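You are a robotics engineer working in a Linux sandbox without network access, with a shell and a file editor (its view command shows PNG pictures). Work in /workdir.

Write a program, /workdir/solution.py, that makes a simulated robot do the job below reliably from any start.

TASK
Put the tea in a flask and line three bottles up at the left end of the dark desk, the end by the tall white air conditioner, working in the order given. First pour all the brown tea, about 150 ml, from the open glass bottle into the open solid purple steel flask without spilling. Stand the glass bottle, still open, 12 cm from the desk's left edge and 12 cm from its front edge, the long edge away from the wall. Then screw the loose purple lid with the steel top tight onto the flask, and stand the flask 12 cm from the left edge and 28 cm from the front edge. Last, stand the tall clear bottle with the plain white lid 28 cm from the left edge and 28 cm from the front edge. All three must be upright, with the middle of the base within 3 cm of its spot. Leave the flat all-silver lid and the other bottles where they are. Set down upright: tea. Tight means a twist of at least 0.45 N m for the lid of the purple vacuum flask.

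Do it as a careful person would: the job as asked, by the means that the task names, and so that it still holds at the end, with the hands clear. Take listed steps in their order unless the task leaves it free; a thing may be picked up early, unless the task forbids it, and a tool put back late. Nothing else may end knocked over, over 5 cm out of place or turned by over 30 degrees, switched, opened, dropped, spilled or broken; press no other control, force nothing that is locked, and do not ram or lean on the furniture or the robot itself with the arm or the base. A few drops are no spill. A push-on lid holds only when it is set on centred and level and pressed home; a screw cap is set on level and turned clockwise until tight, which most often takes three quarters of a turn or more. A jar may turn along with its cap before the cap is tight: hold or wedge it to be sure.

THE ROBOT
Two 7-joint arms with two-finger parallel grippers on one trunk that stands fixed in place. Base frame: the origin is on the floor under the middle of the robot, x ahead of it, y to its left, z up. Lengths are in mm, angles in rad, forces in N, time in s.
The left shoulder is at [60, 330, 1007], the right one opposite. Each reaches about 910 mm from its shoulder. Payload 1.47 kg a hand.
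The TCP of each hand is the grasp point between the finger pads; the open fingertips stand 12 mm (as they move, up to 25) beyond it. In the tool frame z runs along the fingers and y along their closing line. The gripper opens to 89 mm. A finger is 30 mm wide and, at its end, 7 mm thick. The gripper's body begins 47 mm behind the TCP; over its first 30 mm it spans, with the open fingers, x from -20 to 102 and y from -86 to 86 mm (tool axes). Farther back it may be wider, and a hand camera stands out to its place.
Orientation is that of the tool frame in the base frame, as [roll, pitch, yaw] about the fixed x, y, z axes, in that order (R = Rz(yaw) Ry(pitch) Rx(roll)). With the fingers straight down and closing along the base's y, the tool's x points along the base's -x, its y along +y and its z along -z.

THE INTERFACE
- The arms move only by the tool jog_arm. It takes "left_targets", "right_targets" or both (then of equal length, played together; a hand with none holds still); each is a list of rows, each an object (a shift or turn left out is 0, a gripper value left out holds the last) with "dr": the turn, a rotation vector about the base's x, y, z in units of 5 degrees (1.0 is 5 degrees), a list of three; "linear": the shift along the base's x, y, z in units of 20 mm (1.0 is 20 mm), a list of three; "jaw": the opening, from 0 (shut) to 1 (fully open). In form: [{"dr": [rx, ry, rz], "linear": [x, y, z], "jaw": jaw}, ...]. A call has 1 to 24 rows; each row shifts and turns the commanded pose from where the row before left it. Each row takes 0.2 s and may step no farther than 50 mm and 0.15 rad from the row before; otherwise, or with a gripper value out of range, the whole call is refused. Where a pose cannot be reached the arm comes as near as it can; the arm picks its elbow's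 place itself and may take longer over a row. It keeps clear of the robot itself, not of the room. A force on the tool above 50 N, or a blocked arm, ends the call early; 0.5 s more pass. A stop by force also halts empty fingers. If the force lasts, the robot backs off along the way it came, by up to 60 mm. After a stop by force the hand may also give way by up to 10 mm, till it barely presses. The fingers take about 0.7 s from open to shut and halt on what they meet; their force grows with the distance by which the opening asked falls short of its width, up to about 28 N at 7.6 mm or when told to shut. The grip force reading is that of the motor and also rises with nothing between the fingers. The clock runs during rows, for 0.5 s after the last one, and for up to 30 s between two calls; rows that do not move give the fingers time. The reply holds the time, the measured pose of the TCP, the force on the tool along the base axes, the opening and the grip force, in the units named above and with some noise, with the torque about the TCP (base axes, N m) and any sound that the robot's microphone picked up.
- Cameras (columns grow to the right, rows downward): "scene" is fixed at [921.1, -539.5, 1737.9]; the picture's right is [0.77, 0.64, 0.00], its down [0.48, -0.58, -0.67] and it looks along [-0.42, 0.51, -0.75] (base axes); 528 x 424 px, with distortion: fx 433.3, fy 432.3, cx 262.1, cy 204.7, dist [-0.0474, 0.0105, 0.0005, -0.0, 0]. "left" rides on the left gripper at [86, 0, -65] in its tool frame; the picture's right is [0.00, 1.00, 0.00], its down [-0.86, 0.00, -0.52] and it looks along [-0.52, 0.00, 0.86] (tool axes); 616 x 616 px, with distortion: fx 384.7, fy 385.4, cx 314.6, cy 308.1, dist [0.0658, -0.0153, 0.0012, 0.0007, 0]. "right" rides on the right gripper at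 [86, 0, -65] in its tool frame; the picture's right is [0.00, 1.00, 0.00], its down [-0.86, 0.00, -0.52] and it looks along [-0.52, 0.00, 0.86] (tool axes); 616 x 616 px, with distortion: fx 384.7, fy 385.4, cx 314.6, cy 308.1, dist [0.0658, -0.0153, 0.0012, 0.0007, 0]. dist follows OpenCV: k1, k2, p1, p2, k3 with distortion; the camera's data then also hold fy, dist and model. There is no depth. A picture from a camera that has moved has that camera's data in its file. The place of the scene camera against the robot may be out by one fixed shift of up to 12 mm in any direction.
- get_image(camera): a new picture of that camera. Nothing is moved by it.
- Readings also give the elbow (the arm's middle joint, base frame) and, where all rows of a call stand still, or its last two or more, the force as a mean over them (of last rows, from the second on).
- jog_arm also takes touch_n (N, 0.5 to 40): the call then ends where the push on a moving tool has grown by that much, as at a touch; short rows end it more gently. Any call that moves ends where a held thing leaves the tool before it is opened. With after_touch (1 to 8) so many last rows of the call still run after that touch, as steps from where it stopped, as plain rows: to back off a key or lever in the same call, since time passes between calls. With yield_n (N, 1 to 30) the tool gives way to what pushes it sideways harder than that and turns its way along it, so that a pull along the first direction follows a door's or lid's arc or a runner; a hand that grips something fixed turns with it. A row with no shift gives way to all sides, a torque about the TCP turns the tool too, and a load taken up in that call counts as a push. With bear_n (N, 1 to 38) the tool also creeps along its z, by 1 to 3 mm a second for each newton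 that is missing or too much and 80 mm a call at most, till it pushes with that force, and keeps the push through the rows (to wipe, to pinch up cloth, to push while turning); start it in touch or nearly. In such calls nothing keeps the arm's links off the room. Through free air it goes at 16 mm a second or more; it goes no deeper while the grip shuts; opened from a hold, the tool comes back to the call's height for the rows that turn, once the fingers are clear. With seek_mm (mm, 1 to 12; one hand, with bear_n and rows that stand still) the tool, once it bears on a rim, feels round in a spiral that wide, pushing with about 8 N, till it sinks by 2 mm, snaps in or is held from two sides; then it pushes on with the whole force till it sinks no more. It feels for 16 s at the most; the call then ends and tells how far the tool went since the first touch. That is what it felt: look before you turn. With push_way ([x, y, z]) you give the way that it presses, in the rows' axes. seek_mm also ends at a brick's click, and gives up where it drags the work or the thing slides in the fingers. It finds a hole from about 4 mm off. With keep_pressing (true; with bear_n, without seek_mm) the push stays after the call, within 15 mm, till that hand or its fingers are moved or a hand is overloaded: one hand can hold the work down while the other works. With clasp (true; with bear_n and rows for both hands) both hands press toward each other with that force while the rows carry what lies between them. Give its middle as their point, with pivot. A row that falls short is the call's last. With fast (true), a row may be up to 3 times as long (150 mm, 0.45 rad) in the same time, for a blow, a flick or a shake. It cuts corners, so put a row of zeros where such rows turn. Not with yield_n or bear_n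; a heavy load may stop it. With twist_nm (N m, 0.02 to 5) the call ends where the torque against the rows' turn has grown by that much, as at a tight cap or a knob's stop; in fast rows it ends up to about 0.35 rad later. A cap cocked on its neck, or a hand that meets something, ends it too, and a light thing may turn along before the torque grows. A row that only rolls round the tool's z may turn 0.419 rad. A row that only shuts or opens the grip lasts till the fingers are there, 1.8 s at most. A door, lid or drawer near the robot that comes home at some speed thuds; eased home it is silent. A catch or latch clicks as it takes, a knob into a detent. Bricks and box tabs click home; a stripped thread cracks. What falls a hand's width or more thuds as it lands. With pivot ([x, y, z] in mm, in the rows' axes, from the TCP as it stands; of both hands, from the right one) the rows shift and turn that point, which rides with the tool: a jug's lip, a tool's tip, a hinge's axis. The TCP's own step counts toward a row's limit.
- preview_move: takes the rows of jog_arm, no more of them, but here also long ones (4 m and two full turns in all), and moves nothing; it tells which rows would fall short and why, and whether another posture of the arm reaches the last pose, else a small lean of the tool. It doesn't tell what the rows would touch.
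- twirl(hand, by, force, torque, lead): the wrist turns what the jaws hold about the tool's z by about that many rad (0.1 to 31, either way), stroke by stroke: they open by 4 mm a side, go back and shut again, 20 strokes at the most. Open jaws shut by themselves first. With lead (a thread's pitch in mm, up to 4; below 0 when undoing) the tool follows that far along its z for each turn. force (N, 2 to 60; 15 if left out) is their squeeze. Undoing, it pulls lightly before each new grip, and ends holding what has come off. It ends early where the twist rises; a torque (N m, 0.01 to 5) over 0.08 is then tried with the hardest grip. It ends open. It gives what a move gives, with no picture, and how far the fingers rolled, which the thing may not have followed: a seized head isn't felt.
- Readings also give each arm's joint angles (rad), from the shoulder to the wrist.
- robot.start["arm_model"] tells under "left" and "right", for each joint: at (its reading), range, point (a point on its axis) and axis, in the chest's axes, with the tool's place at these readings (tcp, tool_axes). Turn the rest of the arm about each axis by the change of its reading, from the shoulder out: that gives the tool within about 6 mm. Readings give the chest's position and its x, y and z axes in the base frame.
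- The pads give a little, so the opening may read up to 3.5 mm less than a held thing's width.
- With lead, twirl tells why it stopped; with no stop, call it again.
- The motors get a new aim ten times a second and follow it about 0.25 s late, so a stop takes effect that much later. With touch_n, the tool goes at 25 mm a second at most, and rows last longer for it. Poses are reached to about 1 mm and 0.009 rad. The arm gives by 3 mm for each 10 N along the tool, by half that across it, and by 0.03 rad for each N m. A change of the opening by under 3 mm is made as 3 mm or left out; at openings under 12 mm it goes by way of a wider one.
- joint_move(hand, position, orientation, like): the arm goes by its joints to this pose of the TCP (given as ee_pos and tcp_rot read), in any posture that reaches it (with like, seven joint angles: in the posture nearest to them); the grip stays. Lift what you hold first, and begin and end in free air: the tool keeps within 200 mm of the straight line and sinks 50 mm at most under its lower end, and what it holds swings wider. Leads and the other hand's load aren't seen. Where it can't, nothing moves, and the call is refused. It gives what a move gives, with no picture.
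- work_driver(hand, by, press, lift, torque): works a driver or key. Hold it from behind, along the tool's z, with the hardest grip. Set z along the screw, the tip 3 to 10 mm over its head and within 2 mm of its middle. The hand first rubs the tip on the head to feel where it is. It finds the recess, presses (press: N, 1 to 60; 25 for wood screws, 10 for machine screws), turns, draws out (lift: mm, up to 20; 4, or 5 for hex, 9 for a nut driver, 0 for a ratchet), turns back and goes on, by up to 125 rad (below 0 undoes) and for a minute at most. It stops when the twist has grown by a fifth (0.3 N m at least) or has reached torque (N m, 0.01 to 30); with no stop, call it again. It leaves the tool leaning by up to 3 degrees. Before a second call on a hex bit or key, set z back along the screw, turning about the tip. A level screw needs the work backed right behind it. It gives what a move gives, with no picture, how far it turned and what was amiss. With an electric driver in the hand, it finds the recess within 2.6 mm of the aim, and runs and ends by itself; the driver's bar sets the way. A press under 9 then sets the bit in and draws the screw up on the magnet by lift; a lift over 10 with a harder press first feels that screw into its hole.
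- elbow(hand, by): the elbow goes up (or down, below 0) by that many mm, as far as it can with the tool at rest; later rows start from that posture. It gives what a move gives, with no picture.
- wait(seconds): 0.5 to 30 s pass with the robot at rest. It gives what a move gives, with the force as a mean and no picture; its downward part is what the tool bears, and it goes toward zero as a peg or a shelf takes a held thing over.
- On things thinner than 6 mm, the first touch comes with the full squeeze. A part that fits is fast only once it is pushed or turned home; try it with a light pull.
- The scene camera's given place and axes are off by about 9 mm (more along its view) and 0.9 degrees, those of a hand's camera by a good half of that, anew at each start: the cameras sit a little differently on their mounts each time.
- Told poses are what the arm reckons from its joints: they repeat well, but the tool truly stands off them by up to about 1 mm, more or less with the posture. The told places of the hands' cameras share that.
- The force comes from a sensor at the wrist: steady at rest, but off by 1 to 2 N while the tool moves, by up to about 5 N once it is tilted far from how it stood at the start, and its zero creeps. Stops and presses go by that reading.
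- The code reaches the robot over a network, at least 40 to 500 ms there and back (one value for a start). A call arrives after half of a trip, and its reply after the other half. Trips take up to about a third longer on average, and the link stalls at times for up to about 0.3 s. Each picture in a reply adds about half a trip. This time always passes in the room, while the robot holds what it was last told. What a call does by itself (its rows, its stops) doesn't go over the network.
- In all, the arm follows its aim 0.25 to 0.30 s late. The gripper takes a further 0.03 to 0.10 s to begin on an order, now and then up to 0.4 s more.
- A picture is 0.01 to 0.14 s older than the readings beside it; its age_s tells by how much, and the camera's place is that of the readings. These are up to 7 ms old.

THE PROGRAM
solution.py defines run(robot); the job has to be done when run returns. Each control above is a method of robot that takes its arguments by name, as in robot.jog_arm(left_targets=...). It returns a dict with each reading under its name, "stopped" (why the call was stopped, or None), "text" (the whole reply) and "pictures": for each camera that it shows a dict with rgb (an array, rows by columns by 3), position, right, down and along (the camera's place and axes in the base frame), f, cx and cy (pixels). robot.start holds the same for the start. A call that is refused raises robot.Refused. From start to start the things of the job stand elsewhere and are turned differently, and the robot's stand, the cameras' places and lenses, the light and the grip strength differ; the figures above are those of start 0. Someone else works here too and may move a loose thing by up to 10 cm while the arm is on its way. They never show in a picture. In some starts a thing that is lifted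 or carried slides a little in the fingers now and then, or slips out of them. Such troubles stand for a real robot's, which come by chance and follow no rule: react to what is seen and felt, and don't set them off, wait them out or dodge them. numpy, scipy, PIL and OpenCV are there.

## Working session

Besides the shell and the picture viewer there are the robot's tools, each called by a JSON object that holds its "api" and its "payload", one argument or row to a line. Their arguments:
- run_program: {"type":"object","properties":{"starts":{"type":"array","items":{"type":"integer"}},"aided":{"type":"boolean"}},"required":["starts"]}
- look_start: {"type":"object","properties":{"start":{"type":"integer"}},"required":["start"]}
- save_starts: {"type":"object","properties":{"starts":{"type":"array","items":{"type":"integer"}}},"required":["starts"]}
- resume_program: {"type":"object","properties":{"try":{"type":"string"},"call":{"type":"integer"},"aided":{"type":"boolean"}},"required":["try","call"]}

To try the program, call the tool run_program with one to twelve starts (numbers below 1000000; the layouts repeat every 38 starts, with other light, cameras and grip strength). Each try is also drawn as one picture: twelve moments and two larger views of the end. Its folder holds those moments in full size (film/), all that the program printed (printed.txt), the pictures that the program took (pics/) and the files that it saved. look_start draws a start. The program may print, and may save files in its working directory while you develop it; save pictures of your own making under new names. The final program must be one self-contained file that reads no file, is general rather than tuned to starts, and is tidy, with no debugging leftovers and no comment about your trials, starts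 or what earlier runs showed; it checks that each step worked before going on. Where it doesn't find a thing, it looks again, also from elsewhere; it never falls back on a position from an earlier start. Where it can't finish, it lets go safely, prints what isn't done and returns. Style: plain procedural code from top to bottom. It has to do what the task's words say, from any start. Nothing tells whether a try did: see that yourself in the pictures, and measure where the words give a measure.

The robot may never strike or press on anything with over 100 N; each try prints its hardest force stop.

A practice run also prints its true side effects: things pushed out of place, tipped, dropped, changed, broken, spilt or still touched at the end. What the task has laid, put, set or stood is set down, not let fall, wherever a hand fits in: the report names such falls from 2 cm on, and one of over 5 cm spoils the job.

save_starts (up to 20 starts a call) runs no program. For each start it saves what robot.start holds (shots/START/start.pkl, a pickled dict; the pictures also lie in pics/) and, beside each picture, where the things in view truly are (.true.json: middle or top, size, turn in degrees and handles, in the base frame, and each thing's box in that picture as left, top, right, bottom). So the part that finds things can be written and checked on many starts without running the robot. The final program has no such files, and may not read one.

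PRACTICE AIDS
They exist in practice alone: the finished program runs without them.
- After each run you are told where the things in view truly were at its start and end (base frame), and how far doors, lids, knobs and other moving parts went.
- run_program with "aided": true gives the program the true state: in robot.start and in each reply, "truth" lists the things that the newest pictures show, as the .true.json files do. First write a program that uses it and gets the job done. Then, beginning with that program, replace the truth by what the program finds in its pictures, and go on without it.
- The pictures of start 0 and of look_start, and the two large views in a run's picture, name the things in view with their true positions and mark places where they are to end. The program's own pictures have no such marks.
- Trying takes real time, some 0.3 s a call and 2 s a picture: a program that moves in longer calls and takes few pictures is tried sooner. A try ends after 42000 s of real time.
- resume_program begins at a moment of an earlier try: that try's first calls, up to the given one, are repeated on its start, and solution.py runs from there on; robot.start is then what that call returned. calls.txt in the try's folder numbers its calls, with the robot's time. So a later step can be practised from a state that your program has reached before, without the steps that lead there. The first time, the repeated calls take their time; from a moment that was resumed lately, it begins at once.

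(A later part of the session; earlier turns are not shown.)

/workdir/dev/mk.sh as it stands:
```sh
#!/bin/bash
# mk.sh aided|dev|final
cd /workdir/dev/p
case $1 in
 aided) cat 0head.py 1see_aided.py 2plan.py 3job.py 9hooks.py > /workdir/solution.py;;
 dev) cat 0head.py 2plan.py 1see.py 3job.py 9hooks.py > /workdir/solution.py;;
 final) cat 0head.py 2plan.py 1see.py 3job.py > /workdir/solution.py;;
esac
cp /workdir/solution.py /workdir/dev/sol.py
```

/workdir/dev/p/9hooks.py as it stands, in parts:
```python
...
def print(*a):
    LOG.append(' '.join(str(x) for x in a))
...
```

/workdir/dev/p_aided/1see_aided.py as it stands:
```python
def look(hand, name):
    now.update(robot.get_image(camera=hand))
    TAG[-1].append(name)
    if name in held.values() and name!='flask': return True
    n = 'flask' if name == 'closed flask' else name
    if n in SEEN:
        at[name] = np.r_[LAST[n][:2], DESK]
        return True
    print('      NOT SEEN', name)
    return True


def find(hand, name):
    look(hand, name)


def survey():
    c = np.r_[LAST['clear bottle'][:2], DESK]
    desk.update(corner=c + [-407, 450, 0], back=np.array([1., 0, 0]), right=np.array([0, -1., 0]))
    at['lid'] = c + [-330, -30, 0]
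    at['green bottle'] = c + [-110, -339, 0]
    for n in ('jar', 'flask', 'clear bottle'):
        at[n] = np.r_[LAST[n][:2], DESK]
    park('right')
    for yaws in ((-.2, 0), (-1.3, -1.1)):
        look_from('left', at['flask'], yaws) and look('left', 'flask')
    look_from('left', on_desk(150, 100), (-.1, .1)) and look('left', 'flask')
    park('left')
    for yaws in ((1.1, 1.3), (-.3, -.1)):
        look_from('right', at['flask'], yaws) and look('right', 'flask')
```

View /workdir/dev/z.png

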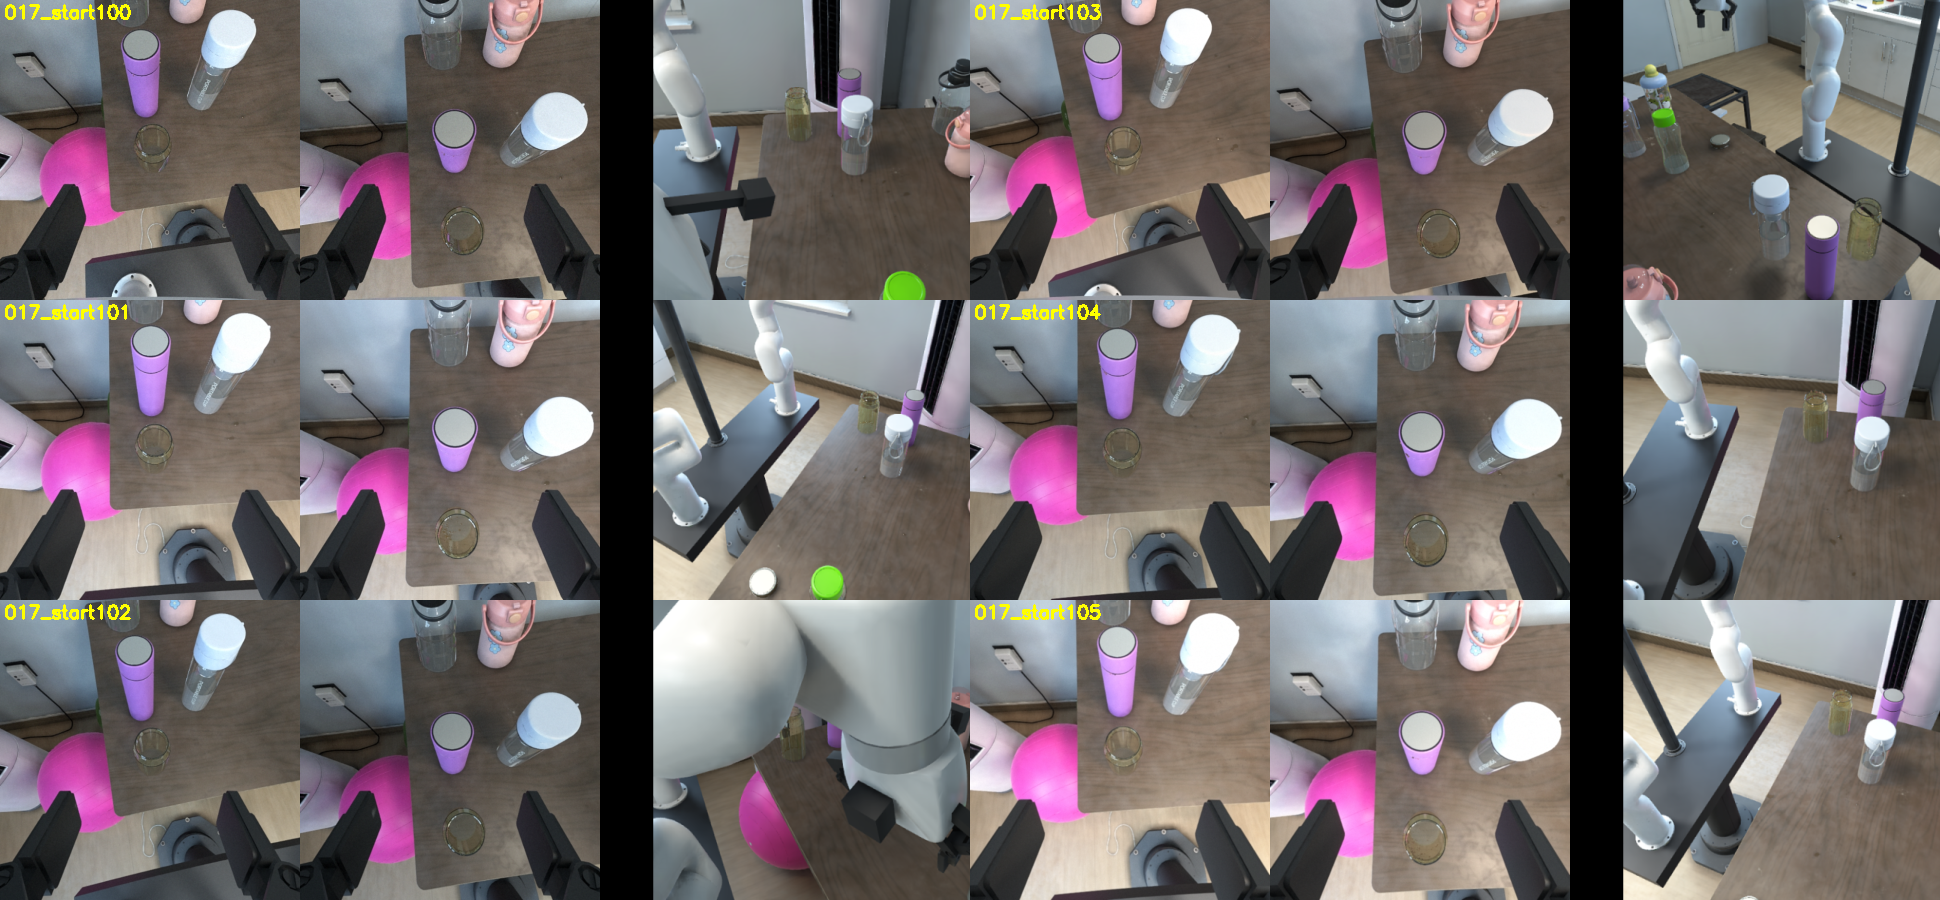

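{"api": "run_program", "payload": {
  "starts": [114,115,116,117,118,119,120,123],
  "aided": false
}}

```text
start 114: the program ran to its end; ended at 473 s after 209 calls; force stops 0; side effects: none; picture: runs/018_start114/film.png
truly, at the start (base frame, mm): yellow glass tea bottle middle [654.0, -338.0, 956.0], turned 101.0 degrees; purple vacuum flask middle [603.0, -128.0, 977.0], turned 20.0 degrees; desk top [746.0, -400.0, 875.0], turned -90.0 degrees; clear bottle with the white lid middle [800.0, -150.0, 976.0], turned -90.0 degrees; lid of the purple vacuum flask middle [470.0, -180.0, 893.0], turned -90.0 degrees
truly, at the end (base frame, mm): yellow glass tea bottle middle [515.0, 179.0, 956.0], turned 143.0 degrees; purple vacuum flask middle [674.0, 179.0, 977.0], turned 79.0 degrees; desk top [746.0, -400.0, 875.0], turned -90.0 degrees; clear bottle with the white lid middle [673.0, 17.0, 976.0], turned -71.0 degrees; lid of the green water bottle middle [690.0, -489.0, 1077.0], turned -82.0 degrees; lid of the yellow glass tea bottle middle [500.0, -500.0, 886.0], turned -90.0 degrees
truly, parts that move: catch button of the pink jug slides from 0 (shut) to 3 (open) mm: -0 at the start, -0 to -0 on the way, -0 at the end; stiff carrying ring of the black bottle turns from -14 (shut) to 90 (open) degrees: -14.5 at the start, -14.5 to -14.5 on the way, -14.5 at the end; stiff handle of the pink jug turns from -30 (shut) to 90 (open) degrees: -30.9 at the start, -30.9 to -30.9 on the way, -30.9 at the end; flip cover of the pink jug turns from 0 (shut) to 125 (open) degrees: 0.2 at the start, 0.2 to 0.2 on the way, 0.2 at the end

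start 115: the program ran to its end; ended at 587 s after 260 calls; force stops 0; side effects: spilled 7 ml or g; something was spilt; picture: runs/018_start115/film.png
truly, at the start (base frame, mm): yellow glass tea bottle middle [637.0, -258.0, 956.0], turned 108.0 degrees; purple vacuum flask middle [610.0, -146.0, 977.0], turned -148.0 degrees; clear bottle with the white lid middle [800.0, -150.0, 976.0], turned -90.0 degrees; lid of the purple vacuum flask middle [470.0, -180.0, 893.0], turned -90.0 degrees
truly, at the end (base frame, mm): yellow glass tea bottle middle [516.0, 182.0, 956.0], turned 129.0 degrees; purple vacuum flask middle [675.0, 178.0, 977.0], turned -98.0 degrees; desk top [746.0, -400.0, 875.0], turned -90.0 degrees; clear bottle with the white lid middle [674.0, 17.0, 976.0], turned -68.0 degrees; lid of the yellow glass tea bottle middle [500.0, -500.0, 886.0], turned -90.0 degrees
truly, parts that move: catch button of the pink jug slides from 0 (shut) to 3 (open) mm: -0 at the start, -0 to -0 on the way, -0 at the end; stiff handle of the pink jug turns from -30 (shut) to 90 (open) degrees: -30.9 at the start, -30.9 to -30.9 on the way, -30.9 at the end; flip cover of the pink jug turns from 0 (shut) to 125 (open) degrees: 0.2 at the start, 0.2 to 0.2 on the way, 0.2 at the end; stiff carrying ring of the black bottle turns from -14 (shut) to 90 (open) degrees: -14.5 at the start, -14.5 to -14.5 on the way, -14.5 at the end

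start 116: the program ran to its end; ended at 483 s after 209 calls; force stops 0; side effects: none; picture: runs/018_start116/film.png
truly, at the start (base frame, mm): yellow glass tea bottle middle [607.0, -324.0, 956.0], turned 20.0 degrees; purple vacuum flask middle [560.0, -95.0, 977.0], turned -132.0 degrees; desk top [696.0, -350.0, 875.0], turned -90.0 degrees; clear bottle with the white lid middle [750.0, -100.0, 976.0], turned -90.0 degrees; lid of the purple vacuum flask middle [420.0, -130.0, 893.0], turned -90.0 degrees
truly, at the end (base frame, mm): yellow glass tea bottle middle [459.0, 230.0, 956.0], turned 77.0 degrees; purple vacuum flask middle [618.0, 230.0, 977.0], turned -80.0 degrees; desk top [696.0, -350.0, 875.0], turned -90.0 degrees; clear bottle with the white lid middle [617.0, 71.0, 976.0], turned -77.0 degrees; lid of the green water bottle middle [640.0, -439.0, 1077.0], turned -82.0 degrees; wrist strap of the green bottle middle [645.0, -475.0, 1013.0]; lid of the yellow glass tea bottle middle [450.0, -450.0, 886.0], turned -90.0 degrees
truly, parts that move: catch button of the pink jug slides from 0 (shut) to 3 (open) mm: -0 at the start, -0 to -0 on the way, -0 at the end; stiff carrying ring of the black bottle turns from -14 (shut) to 90 (open) degrees: -14.5 at the start, -14.5 to -14.5 on the way, -14.5 at the end; stiff handle of the pink jug turns from -30 (shut) to 90 (open) degrees: -30.9 at the start, -30.9 to -30.9 on the way, -30.9 at the end; flip cover of the pink jug turns from 0 (shut) to 125 (open) degrees: 0.2 at the start, 0.2 to 0.2 on the way, 0.2 at the end

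start 117: the program ran to its end; ended at 480 s after 209 calls; force stops 0; side effects: none; picture: runs/018_start117/film.png
truly, at the start (base frame, mm): yellow glass tea bottle middle [572.0, -285.0, 956.0], turned 144.0 degrees; purple vacuum flask middle [557.0, -151.0, 977.0], turned -7.0 degrees; desk top [696.0, -400.0, 875.0], turned -90.0 degrees; clear bottle with the white lid middle [750.0, -150.0, 976.0], turned -90.0 degrees; lid of the purple vacuum flask middle [420.0, -180.0, 893.0], turned -90.0 degrees
truly, at the end (base frame, mm): yellow glass tea bottle middle [466.0, 179.0, 956.0], turned -178.0 degrees; purple vacuum flask middle [627.0, 174.0, 977.0], turned 47.0 degrees; desk top [696.0, -400.0, 875.0], turned -90.0 degrees; clear bottle with the white lid middle [627.0, 17.0, 976.0], turned -71.0 degrees; lid of the yellow glass tea bottle middle [450.0, -500.0, 886.0], turned -90.0 degrees
truly, parts that move: catch button of the pink jug slides from 0 (shut) to 3 (open) mm: -0 at the start, -0 to -0 on the way, -0 at the end; stiff carrying ring of the black bottle turns from -14 (shut) to 90 (open) degrees: -14.5 at the start, -14.5 to -14.5 on the way, -14.5 at the end; stiff handle of the pink jug turns from -30 (shut) to 90 (open) degrees: -30.9 at the start, -30.9 to -30.9 on the way, -30.9 at the end; flip cover of the pink jug turns from 0 (shut) to 125 (open) degrees: 0.2 at the start, 0.2 to 0.2 on the way, 0.2 at the end

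start 118: the program ran to its end; ended at 534 s after 209 calls; force stops 0; side effects: none; picture: runs/018_start118/film.png
truly, at the start (base frame, mm): yellow glass tea bottle middle [599.0, -317.0, 956.0], turned -156.0 degrees; purple vacuum flask middle [549.0, -127.0, 977.0], turned -14.0 degrees; desk top [696.0, -350.0, 875.0], turned -90.0 degrees; clear bottle with the white lid middle [750.0, -100.0, 976.0], turned -90.0 degrees; lid of the purple vacuum flask middle [420.0, -130.0, 893.0], turned -90.0 degrees
truly, at the end (base frame, mm): yellow glass tea bottle middle [460.0, 230.0, 956.0], turned -114.0 degrees; purple vacuum flask middle [621.0, 228.0, 977.0], turned 23.0 degrees; desk top [696.0, -350.0, 875.0], turned -90.0 degrees; clear bottle with the white lid middle [619.0, 68.0, 976.0], turned -73.0 degrees; lid of the green water bottle middle [640.0, -439.0, 1077.0], turned -82.0 degrees; lid of the lamb bottle middle [511.0, -801.0, 994.0], turned -156.0 degrees; wrist strap of the green bottle middle [645.0, -475.0, 1013.0]; lid of the yellow glass tea bottle middle [450.0, -450.0, 886.0], turned -90.0 degrees
truly, parts that move: catch button of the pink jug slides from 0 (shut) to 3 (open) mm: -0 at the start, -0 to -0 on the way, -0 at the end; stiff handle of the pink jug turns from -30 (shut) to 90 (open) degrees: -30.9 at the start, -30.9 to -30.9 on the way, -30.9 at the end; stiff carrying ring of the black bottle turns from -14 (shut) to 90 (open) degrees: -14.5 at the start, -14.5 to -14.5 on the way, -14.5 at the end; flip cover of the pink jug turns from 0 (shut) to 125 (open) degrees: 0.2 at the start, 0.2 to 0.2 on the way, 0.2 at the end

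start 119: the program ran to its end; ended at 490 s after 209 calls; force stops 0; side effects: none; picture: runs/018_start119/film.png
truly, at the start (base frame, mm): yellow glass tea bottle middle [595.0, -365.0, 956.0], turned -31.0 degrees; purple vacuum flask middle [560.0, -180.0, 977.0], turned 147.0 degrees; desk top [696.0, -400.0, 875.0], turned -90.0 degrees; clear bottle with the white lid middle [750.0, -150.0, 976.0], turned -90.0 degrees; lid of the purple vacuum flask middle [420.0, -180.0, 893.0], turned -90.0 degrees
truly, at the end (base frame, mm): yellow glass tea bottle middle [465.0, 176.0, 956.0], turned 11.0 degrees; purple vacuum flask middle [626.0, 176.0, 977.0], turned -155.0 degrees; desk top [696.0, -400.0, 875.0], turned -90.0 degrees; clear bottle with the white lid middle [626.0, 16.0, 976.0], turned -69.0 degrees; lid of the green water bottle middle [640.0, -489.0, 1077.0], turned -82.0 degrees; wrist strap of the green bottle middle [645.0, -525.0, 1013.0]; lid of the yellow glass tea bottle middle [450.0, -500.0, 886.0], turned -90.0 degrees
truly, parts that move: catch button of the pink jug slides from 0 (shut) to 3 (open) mm: -0 at the start, -0 to -0 on the way, -0 at the end; stiff carrying ring of the black bottle turns from -14 (shut) to 90 (open) degrees: -14.5 at the start, -14.5 to -14.5 on the way, -14.5 at the end; stiff handle of the pink jug turns from -30 (shut) to 90 (open) degrees: -30.9 at the start, -30.9 to -30.9 on the way, -30.9 at the end; flip cover of the pink jug turns from 0 (shut) to 125 (open) degrees: 0.2 at the start, 0.2 to 0.2 on the way, 0.2 at the end

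start 120: the program ran to its end; ended at 473 s after 210 calls; force stops 0; side effects: none; picture: runs/018_start120/film.png
truly, at the start (base frame, mm): yellow glass tea bottle middle [582.0, -237.0, 956.0], turned 5.0 degrees; purple vacuum flask middle [550.0, -40.0, 977.0], turned -90.0 degrees; clear bottle with the white lid middle [750.0, -50.0, 976.0], turned -90.0 degrees; lid of the purple vacuum flask middle [420.0, -80.0, 893.0], turned -90.0 degrees
truly, at the end (base frame, mm): yellow glass tea bottle middle [462.0, 279.0, 956.0], turned 55.0 degrees; purple vacuum flask middle [622.0, 280.0, 977.0], turned -37.0 degrees; desk top [696.0, -300.0, 875.0], turned -90.0 degrees; clear bottle with the white lid middle [621.0, 120.0, 976.0], turned -72.0 degrees; lid of the lamb bottle middle [511.0, -751.0, 994.0], turned -156.0 degrees; lid of the green water bottle middle [640.0, -389.0, 1077.0], turned -82.0 degrees; strap of the lamb bottle middle [461.0, -773.0, 982.0]; lid of the purple vacuum flask middle [622.0, 280.0, 1077.0], turned -53.0 degrees; lid of the yellow glass tea bottle middle [450.0, -400.0, 886.0], turned -90.0 degrees
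truly, parts that move: catch button of the pink jug slides from 0 (shut) to 3 (open) mm: -0 at the start, -0 to -0 on the way, -0 at the end; stiff carrying ring of the black bottle turns from -14 (shut) to 90 (open) degrees: -14.5 at the start, -14.5 to -14.5 on the way, -14.5 at the end; stiff handle of the pink jug turns from -30 (shut) to 90 (open) degrees: -30.9 at the start, -30.9 to -30.9 on the way, -30.9 at the end; flip cover of the pink jug turns from 0 (shut) to 125 (open) degrees: 0.2 at the start, 0.2 to 0.2 on the way, 0.2 at the end

start 123: the program ran to its end; ended at 527 s after 209 calls; force stops 0; side effects: none; picture: runs/018_start123/film.png
truly, at the start (base frame, mm): yellow glass tea bottle middle [656.0, -371.0, 956.0], turned -47.0 degrees; purple vacuum flask middle [592.0, -129.0, 977.0], turned -95.0 degrees; desk top [746.0, -400.0, 875.0], turned -90.0 degrees; clear bottle with the white lid middle [800.0, -150.0, 976.0], turned -90.0 degrees
truly, at the end (base frame, mm): yellow glass tea bottle middle [516.0, 176.0, 956.0], turned 6.0 degrees; purple vacuum flask middle [672.0, 177.0, 977.0], turned -43.0 degrees; desk top [746.0, -400.0, 875.0], turned -90.0 degrees; clear bottle with the white lid middle [674.0, 16.0, 976.0], turned -76.0 degrees; lid of the green water bottle middle [690.0, -489.0, 1077.0], turned -82.0 degrees; yellow straw cap middle [565.0, -849.0, 1099.0], turned -156.0 degrees; lid of the yellow glass tea bottle middle [500.0, -500.0, 886.0], turned -90.0 degrees
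truly, parts that move: catch button of the pink jug slides from 0 (shut) to 3 (open) mm: -0 at the start, -0 to -0 on the way, -0 at the end; stiff handle of the pink jug turns from -30 (shut) to 90 (open) degrees: -30.9 at the start, -30.9 to -30.9 on the way, -30.9 at the end; flip cover of the pink jug turns from 0 (shut) to 125 (open) degrees: 0.2 at the start, 0.2 to 0.2 on the way, 0.2 at the end; stiff carrying ring of the black bottle turns from -14 (shut) to 90 (open) degrees: -14.5 at the start, -14.5 to -14.5 on the way, -14.5 at the end
```

```bash
cd /workdir; for d in runs/018_*; do echo "$d printed: [$(cat $d/printed.txt)]"; done; sed -n 20,130p runs/018_start115/calls.txt | tr '\n' ';'; echo; ls runs/018_start115/pics | grep png | tr '\n' ' '
```

```text
runs/018_start114 printed: []
runs/018_start115 printed: []
runs/018_start116 printed: []
runs/018_start117 printed: []
runs/018_start118 printed: []
runs/018_start119 printed: []
runs/018_start120 printed: []
runs/018_start123 printed: []
20 38.9 s joint_move;21 39.8 s jog_arm;22 40.1 s get_image;23 42.3 s joint_move;24 43.2 s jog_arm;25 43.4 s get_image;26 47.7 s joint_move;27 48.6 s jog_arm;28 48.9 s get_image;29 67.8 s joint_move;30 68.7 s jog_arm;31 68.9 s get_image;32 71.6 s jog_arm;33 71.8 s get_image;34 74.9 s jog_arm;35 75.1 s get_image;36 78.2 s jog_arm;37 78.5 s get_image;38 81.1 s jog_arm;39 81.4 s get_image;40 85.8 s jog_arm;41 87.1 s wait;42 89.0 s jog_arm;43 90.6 s jog_arm;44 91.9 s wait;45 94.8 s joint_move;46 95.8 s jog_arm;47 96.0 s get_image;48 98.3 s jog_arm;49 102.1 s jog_arm;50 103.3 s jog_arm;51 107.9 s jog_arm;52 110.4 s jog_arm;53 113.0 s joint_move;54 114.0 s jog_arm;55 114.2 s get_image;56 118.8 s joint_move;57 119.7 s jog_arm;58 119.9 s get_image;59 122.7 s jog_arm;60 122.9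 s get_image;61 126.0 s jog_arm;62 126.1 s get_image;63 129.2 s jog_arm;64 129.4 s get_image;65 132.1 s jog_arm;66 132.4 s get_image;67 136.8 s jog_arm;68 138.1 s wait;69 139.8 s jog_arm;70 141.3 s jog_arm;71 142.9 s wait;72 145.5 s joint_move;73 146.4 s jog_arm;74 146.6 s get_image;75 147.7 s get_image;76 149.6 s jog_arm;77 149.8 s get_image;78 150.3 s get_image;79 153.5 s jog_arm;80 154.7 s wait;81 154.9 s get_image;82 155.3 s get_image;83 157.4 s jog_arm;84 158.6 s wait;85 158.8 s get_image;86 159.1 s get_image;87 161.3 s jog_arm;88 162.5 s wait;89 162.7 s get_image;90 163.1 s get_image;91 165.1 s jog_arm;92 166.3 s wait;93 166.5 s get_image;94 166.8 s get_image;95 169.1 s jog_arm;96 170.3 s wait;97 170.5 s get_image;98 170.9 s get_image;99 174.2 s jog_arm;100 175.4 s wait;101 175.6 s get_image;102 176.0 s get_image;103 179.4 s jog_arm;104 181.6 s wait;105 186.5 s jog_arm;106 186.7 s get_image;107 189.4 s joint_move;108 190.3 s jog_arm;109 196.3 s jog_arm;110 202.1 s jog_arm;111 204.5 s jog_arm;112 206.9 s jog_arm;113 208.1 s jog_arm;114 213.0 s jog_arm;115 215.5 s jog_arm;116 215.7 s get_image;117 219.5 s joint_move;118 221.2 s jog_arm;119 223.9 s joint_move;120 224.8 s jog_arm;121 225.1 s get_image;122 225.5 s get_image;123 229.2 s joint_move;124 230.2 s jog_arm;125 230.4 s get_image;126 233.8 s jog_arm;127 234.0 s get_image;128 237.6 s jog_arm;129 237.7 s get_image;130 241.3 s jog_arm;
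000_left.png 000_right.png 000_scene.png 006_left.png 010_left.png 013_left.png 018_left.png 024_right.png 028_right.png 031_right.png 035_right.png 039_right.png 041_right.png 044_right.png 046_right.png 049_right.png 059_left.png 070_right.png 073_right.png 076_right.png 078_right.png 081_right.png 083_right.png 093_left.png 094_right.png 096_right.png 097_left.png 101_right.png 102_left.png 105_right.png 106_left.png 110_right.png 111_left.png 114_right.png 115_left.png 118_right.png 119_left.png 123_right.png 124_left.png 129_right.png 141_right.png 147_left.png 148_left.png 151_left.png 153_left.png 156_left.png 158_left.png 160_left.png 174_left.png 175_left.png 178_left.png 180_left.png 183_left.png 185_left.png 187_left.png 198_right.png 201_right.png 203_right.png 205_right.png 207_right.png 218_left.png 231_left.png 242_left.png 244_left.png 246_left.png 248_left.png 250_left.png 262_left.png 267_right.png 269_right.png 272_right.png 274_right.png 276_right.png 288_right.png 293_left.png 296_left.png 300_left.png 
```

View /workdir/runs/018_start115/film.png

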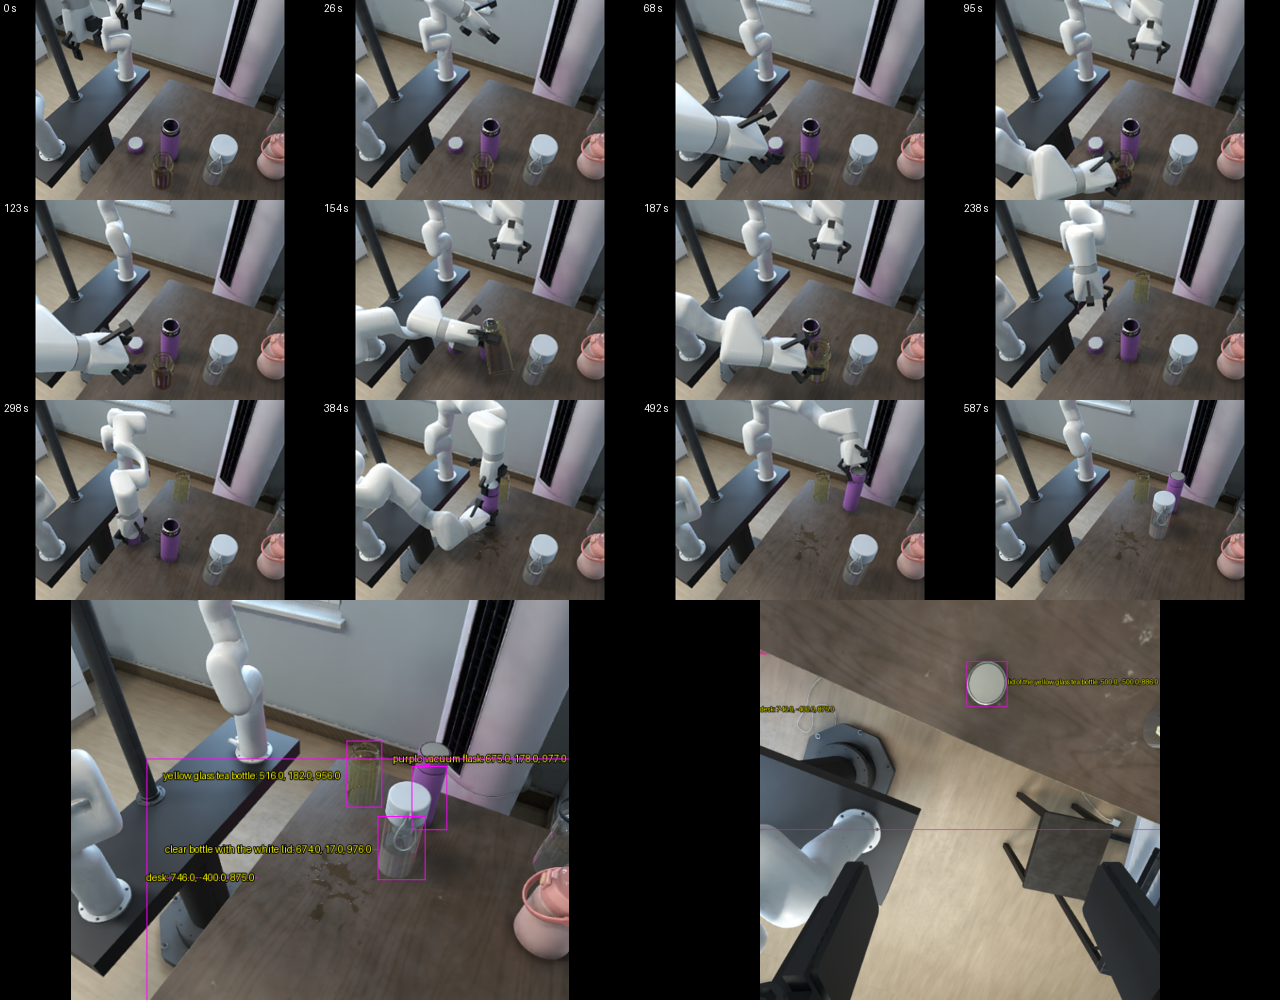

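```bash
cd /workdir/runs/018_start115/pics; python3 - <<'E'
import cv2,numpy as np
def sheet(names,cols,size,out,crop=None):
    ims=[]
    for n in names:
        im=cv2.imread(n+'.png')
        if crop: im=im[crop[0]:crop[1],crop[2]:crop[3]]
        im=cv2.resize(im,(size,size),interpolation=cv2.INTER_AREA if im.shape[0]>size else cv2.INTER_CUBIC);cv2.putText(im,n,(4,18),0,.6,(0,255,255),2);ims.append(im)
    while len(ims)%cols: ims.append(0*ims[0])
    cv2.imwrite(out,np.vstack([np.hstack(ims[i:i+cols]) for i in range(0,len(ims),cols)]))
sheet('049_right 083_right 094_right 096_right 101_right 105_right 110_right 114_right 118_right 123_right 129_right 059_left'.split(),4,440,'/workdir/dev/z.png')
sheet('093_left 097_left 102_left 106_left 111_left 115_left 119_left 124_left'.split(),4,440,'/workdir/dev/z2.png',(60,400,140,480))
E
```

```text
(no output)
```

View /workdir/dev/z.png

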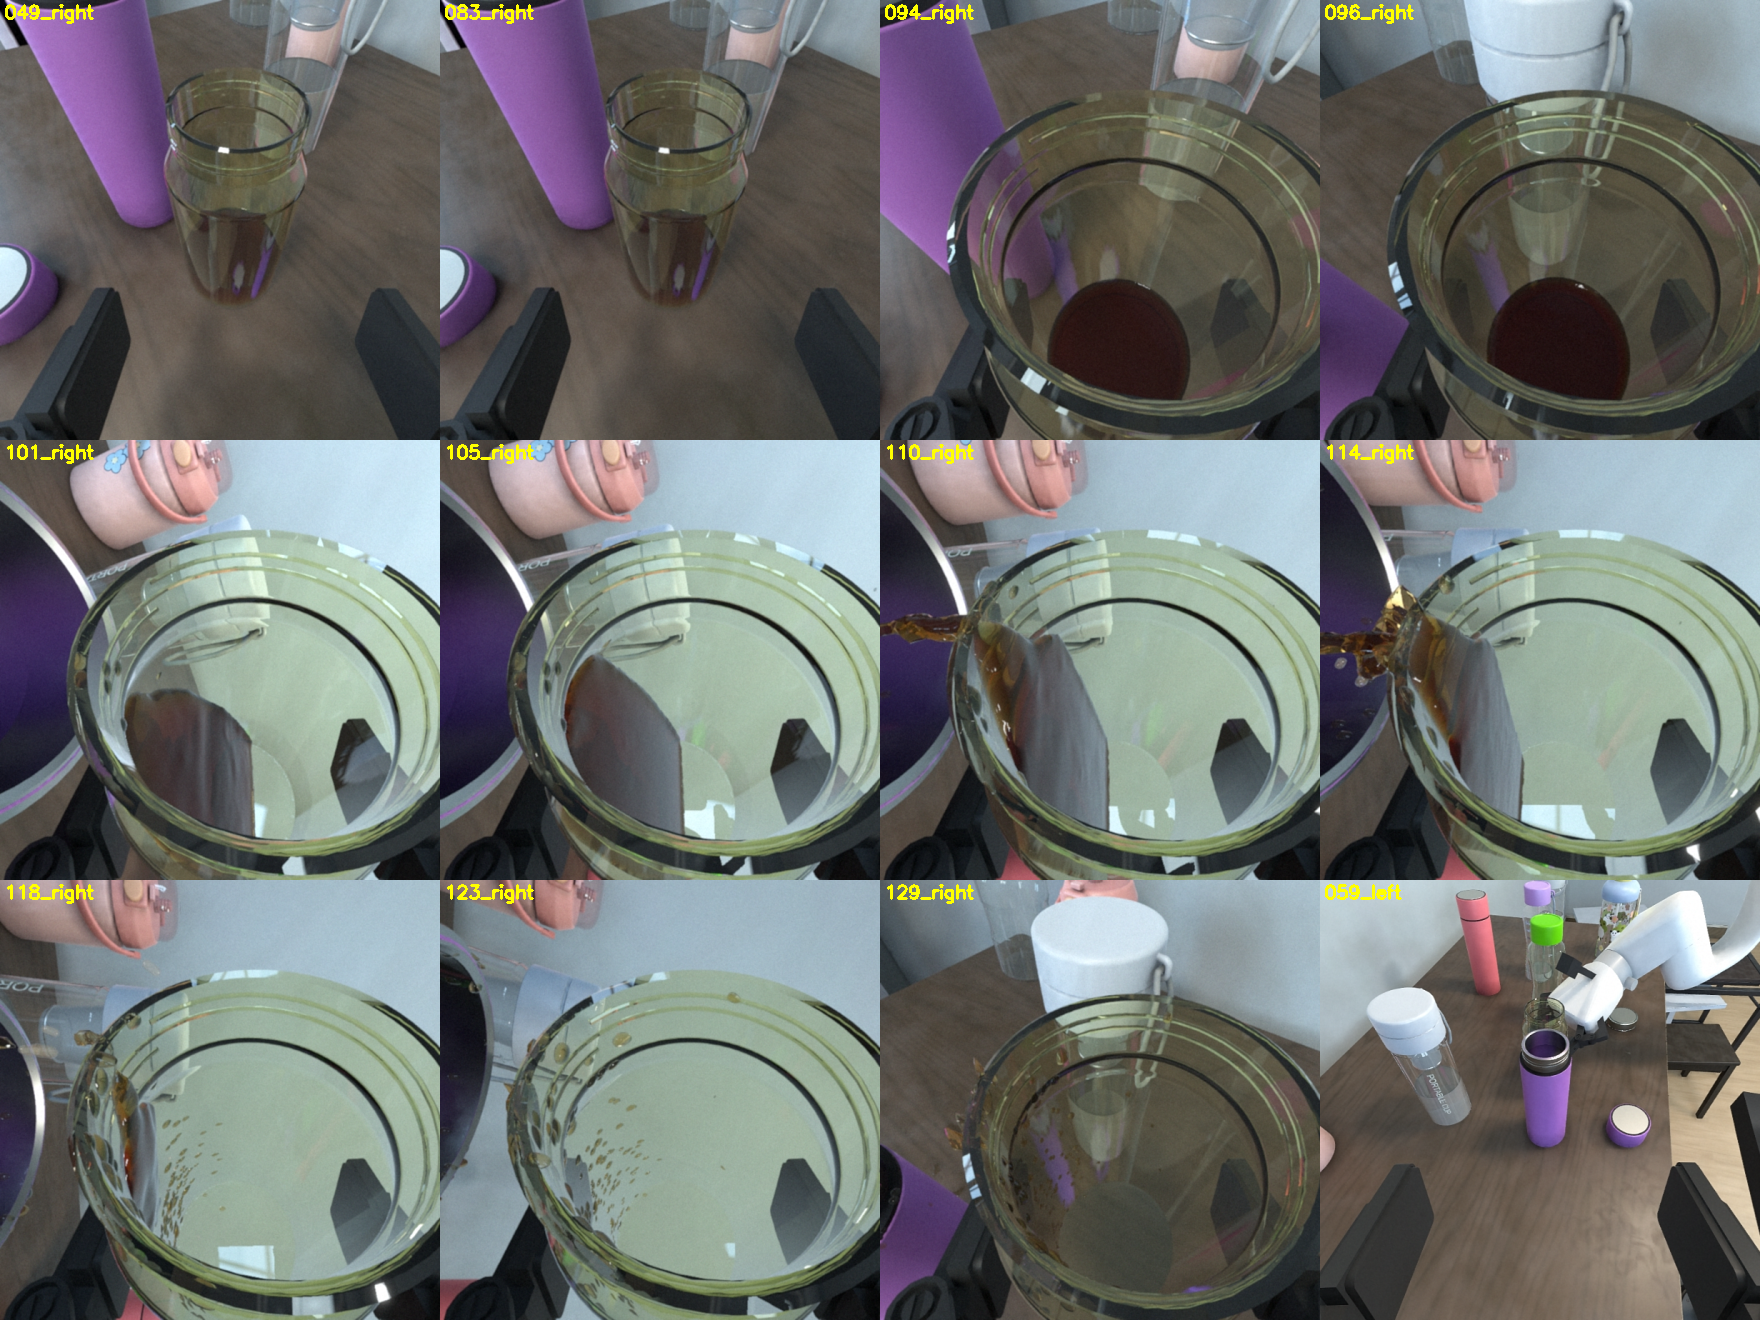

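View /workdir/dev/z2.png

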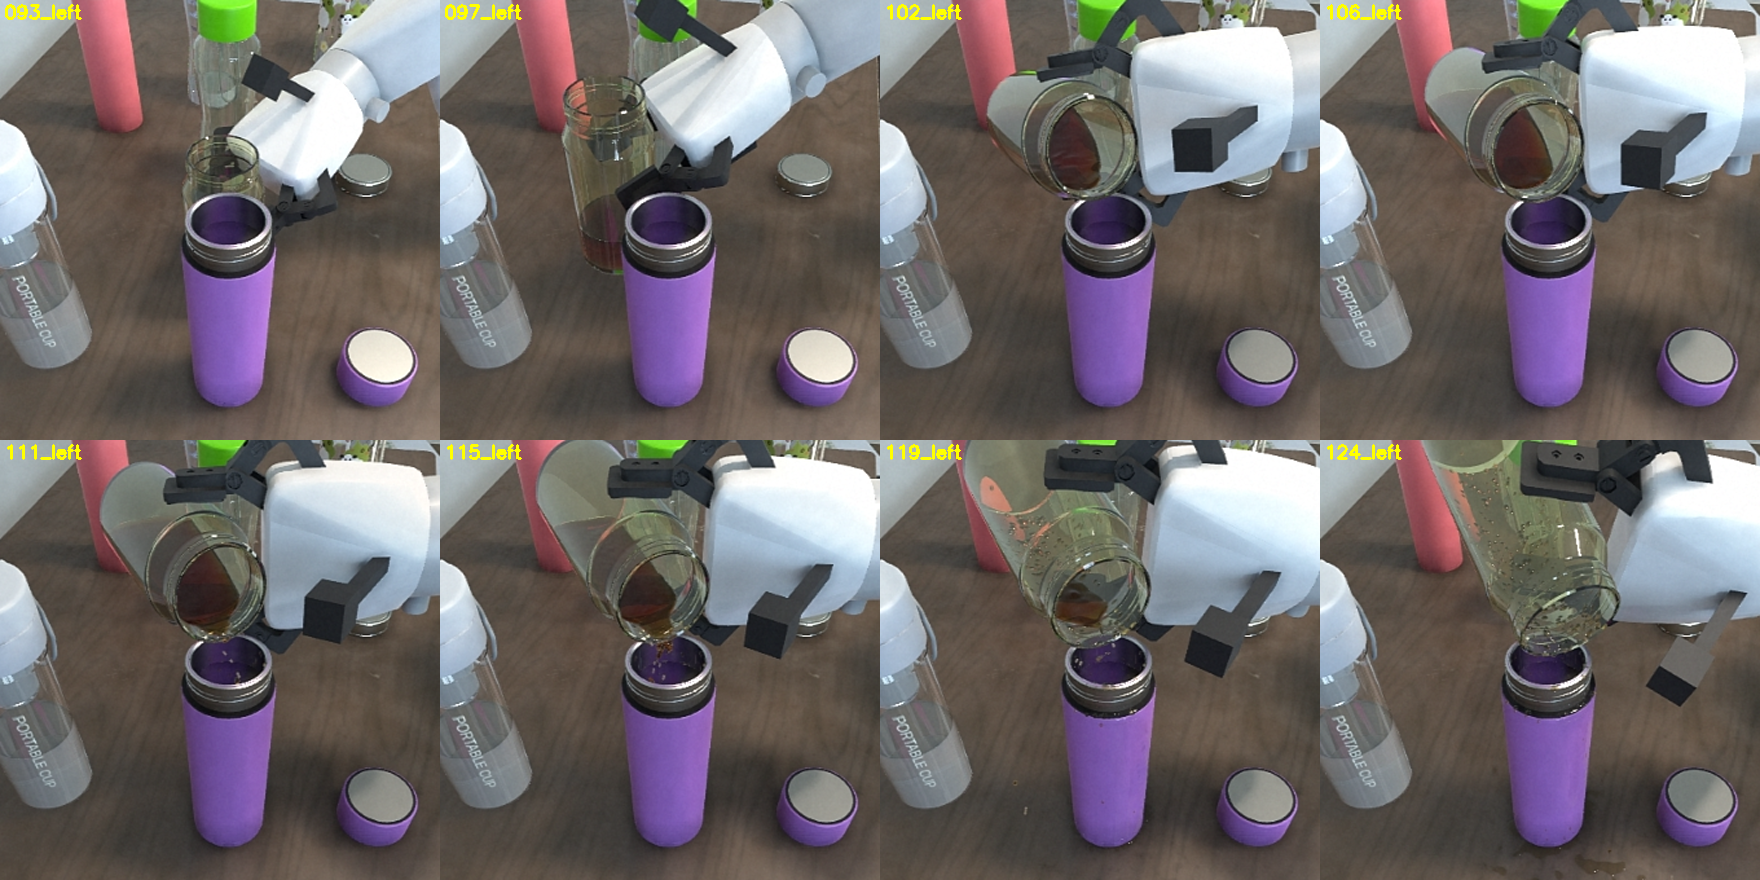

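```bash
cd /workdir; cat > dev/sheet.py <<'E'
import cv2,numpy as np
def sheet(paths,cols,size,out,crop=None):
    ims=[]
    for n in paths:
        im=cv2.imread(n)
        if crop: im=im[crop[0]:crop[1],crop[2]:crop[3]]
        im=cv2.resize(im,(size,size),interpolation=cv2.INTER_AREA if im.shape[0]>size else cv2.INTER_CUBIC);cv2.putText(im,n.split('/')[-3][-8:]+' '+n.split('/')[-1][:-4],(4,18),0,.6,(0,255,255),2);ims.append(im)
    while len(ims)%cols: ims.append(0*ims[0])
    cv2.imwrite(out,np.vstack([np.hstack(ims[i:i+cols]) for i in range(0,len(ims),cols)]))
E
cd dev; python3 - <<'E'
from sheet import *
import glob
P=sorted(glob.glob('/workdir/runs/018_start114/pics/*.png'))
print([p.split('/')[-1] for p in P[16:36]])
R=[p for p in P[16:36] if 'right' in p];L=[p for p in P[16:36] if 'left' in p]
sheet([R[i] for i in (1,4,5,6)],4,440,'a.png');sheet([L[i] for i in (1,4,5,6)],4,440,'b.png',(60,400,140,480))
cv2.imwrite('z.png',np.vstack([cv2.imread('a.png'),cv2.imread('b.png')]))
E
bash mk.sh dev
```

```text
['058_left.png', '059_right.png', '061_right.png', '062_left.png', '066_right.png', '067_left.png', '070_right.png', '071_left.png', '075_right.png', '076_left.png', '079_right.png', '080_left.png', '084_right.png', '085_left.png', '088_right.png', '089_left.png', '095_right.png', '108_right.png', '114_left.png', '115_left.png']
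```

View /workdir/dev/z.png

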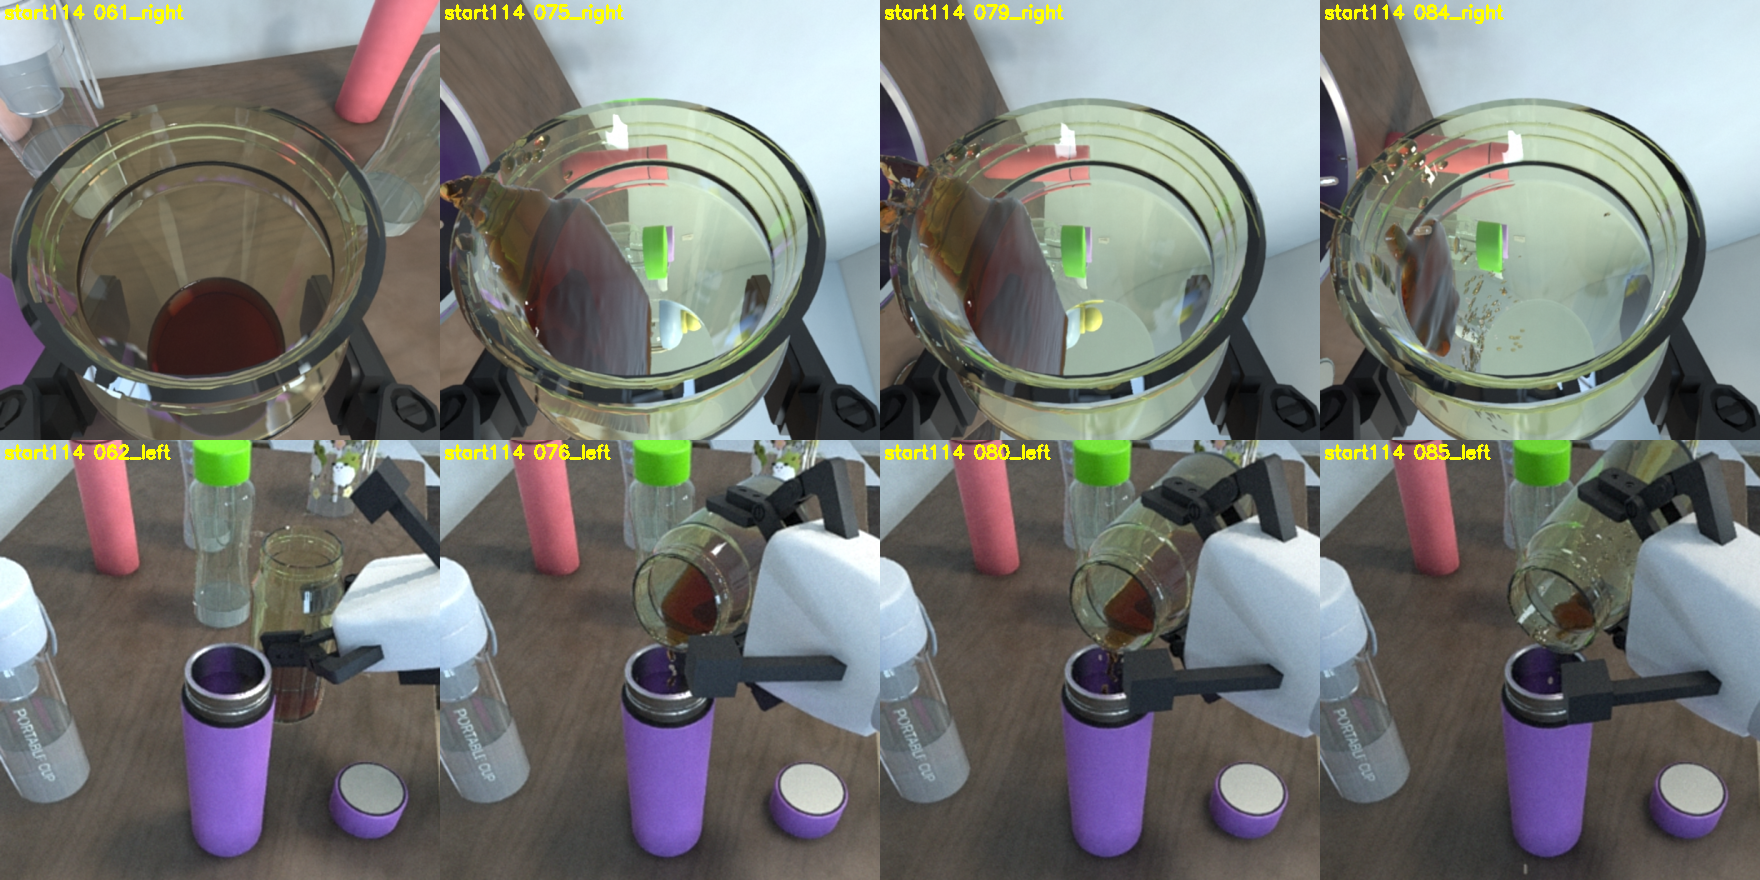

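{"api": "run_program", "payload": {
  "starts": [115],
  "aided": true
}}

```text
start 115: the program ran to its end; ended at 515 s after 209 calls; force stops 0; side effects: none; picture: runs/019_start115/film.png
truly, at the start (base frame, mm): yellow glass tea bottle middle [637.0, -258.0, 956.0], turned 108.0 degrees; purple vacuum flask middle [610.0, -146.0, 977.0], turned -148.0 degrees; clear bottle with the white lid middle [800.0, -150.0, 976.0], turned -90.0 degrees; lid of the purple vacuum flask middle [470.0, -180.0, 893.0], turned -90.0 degrees
truly, at the end (base frame, mm): yellow glass tea bottle middle [515.0, 182.0, 956.0], turned 129.0 degrees; purple vacuum flask middle [674.0, 179.0, 977.0], turned -90.0 degrees; desk top [746.0, -400.0, 875.0], turned -90.0 degrees; clear bottle with the white lid middle [675.0, 17.0, 976.0], turned -73.0 degrees; lid of the yellow glass tea bottle middle [500.0, -500.0, 886.0], turned -90.0 degrees
truly, parts that move: catch button of the pink jug slides from 0 (shut) to 3 (open) mm: -0 at the start, -0 to -0 on the way, -0 at the end; stiff handle of the pink jug turns from -30 (shut) to 90 (open) degrees: -30.9 at the start, -30.9 to -30.9 on the way, -30.9 at the end; stiff carrying ring of the black bottle turns from -14 (shut) to 90 (open) degrees: -14.5 at the start, -14.5 to -14.5 on the way, -14.5 at the end; flip cover of the pink jug turns from 0 (shut) to 125 (open) degrees: 0.2 at the start, 0.2 to 0.2 on the way, 0.2 at the end
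```

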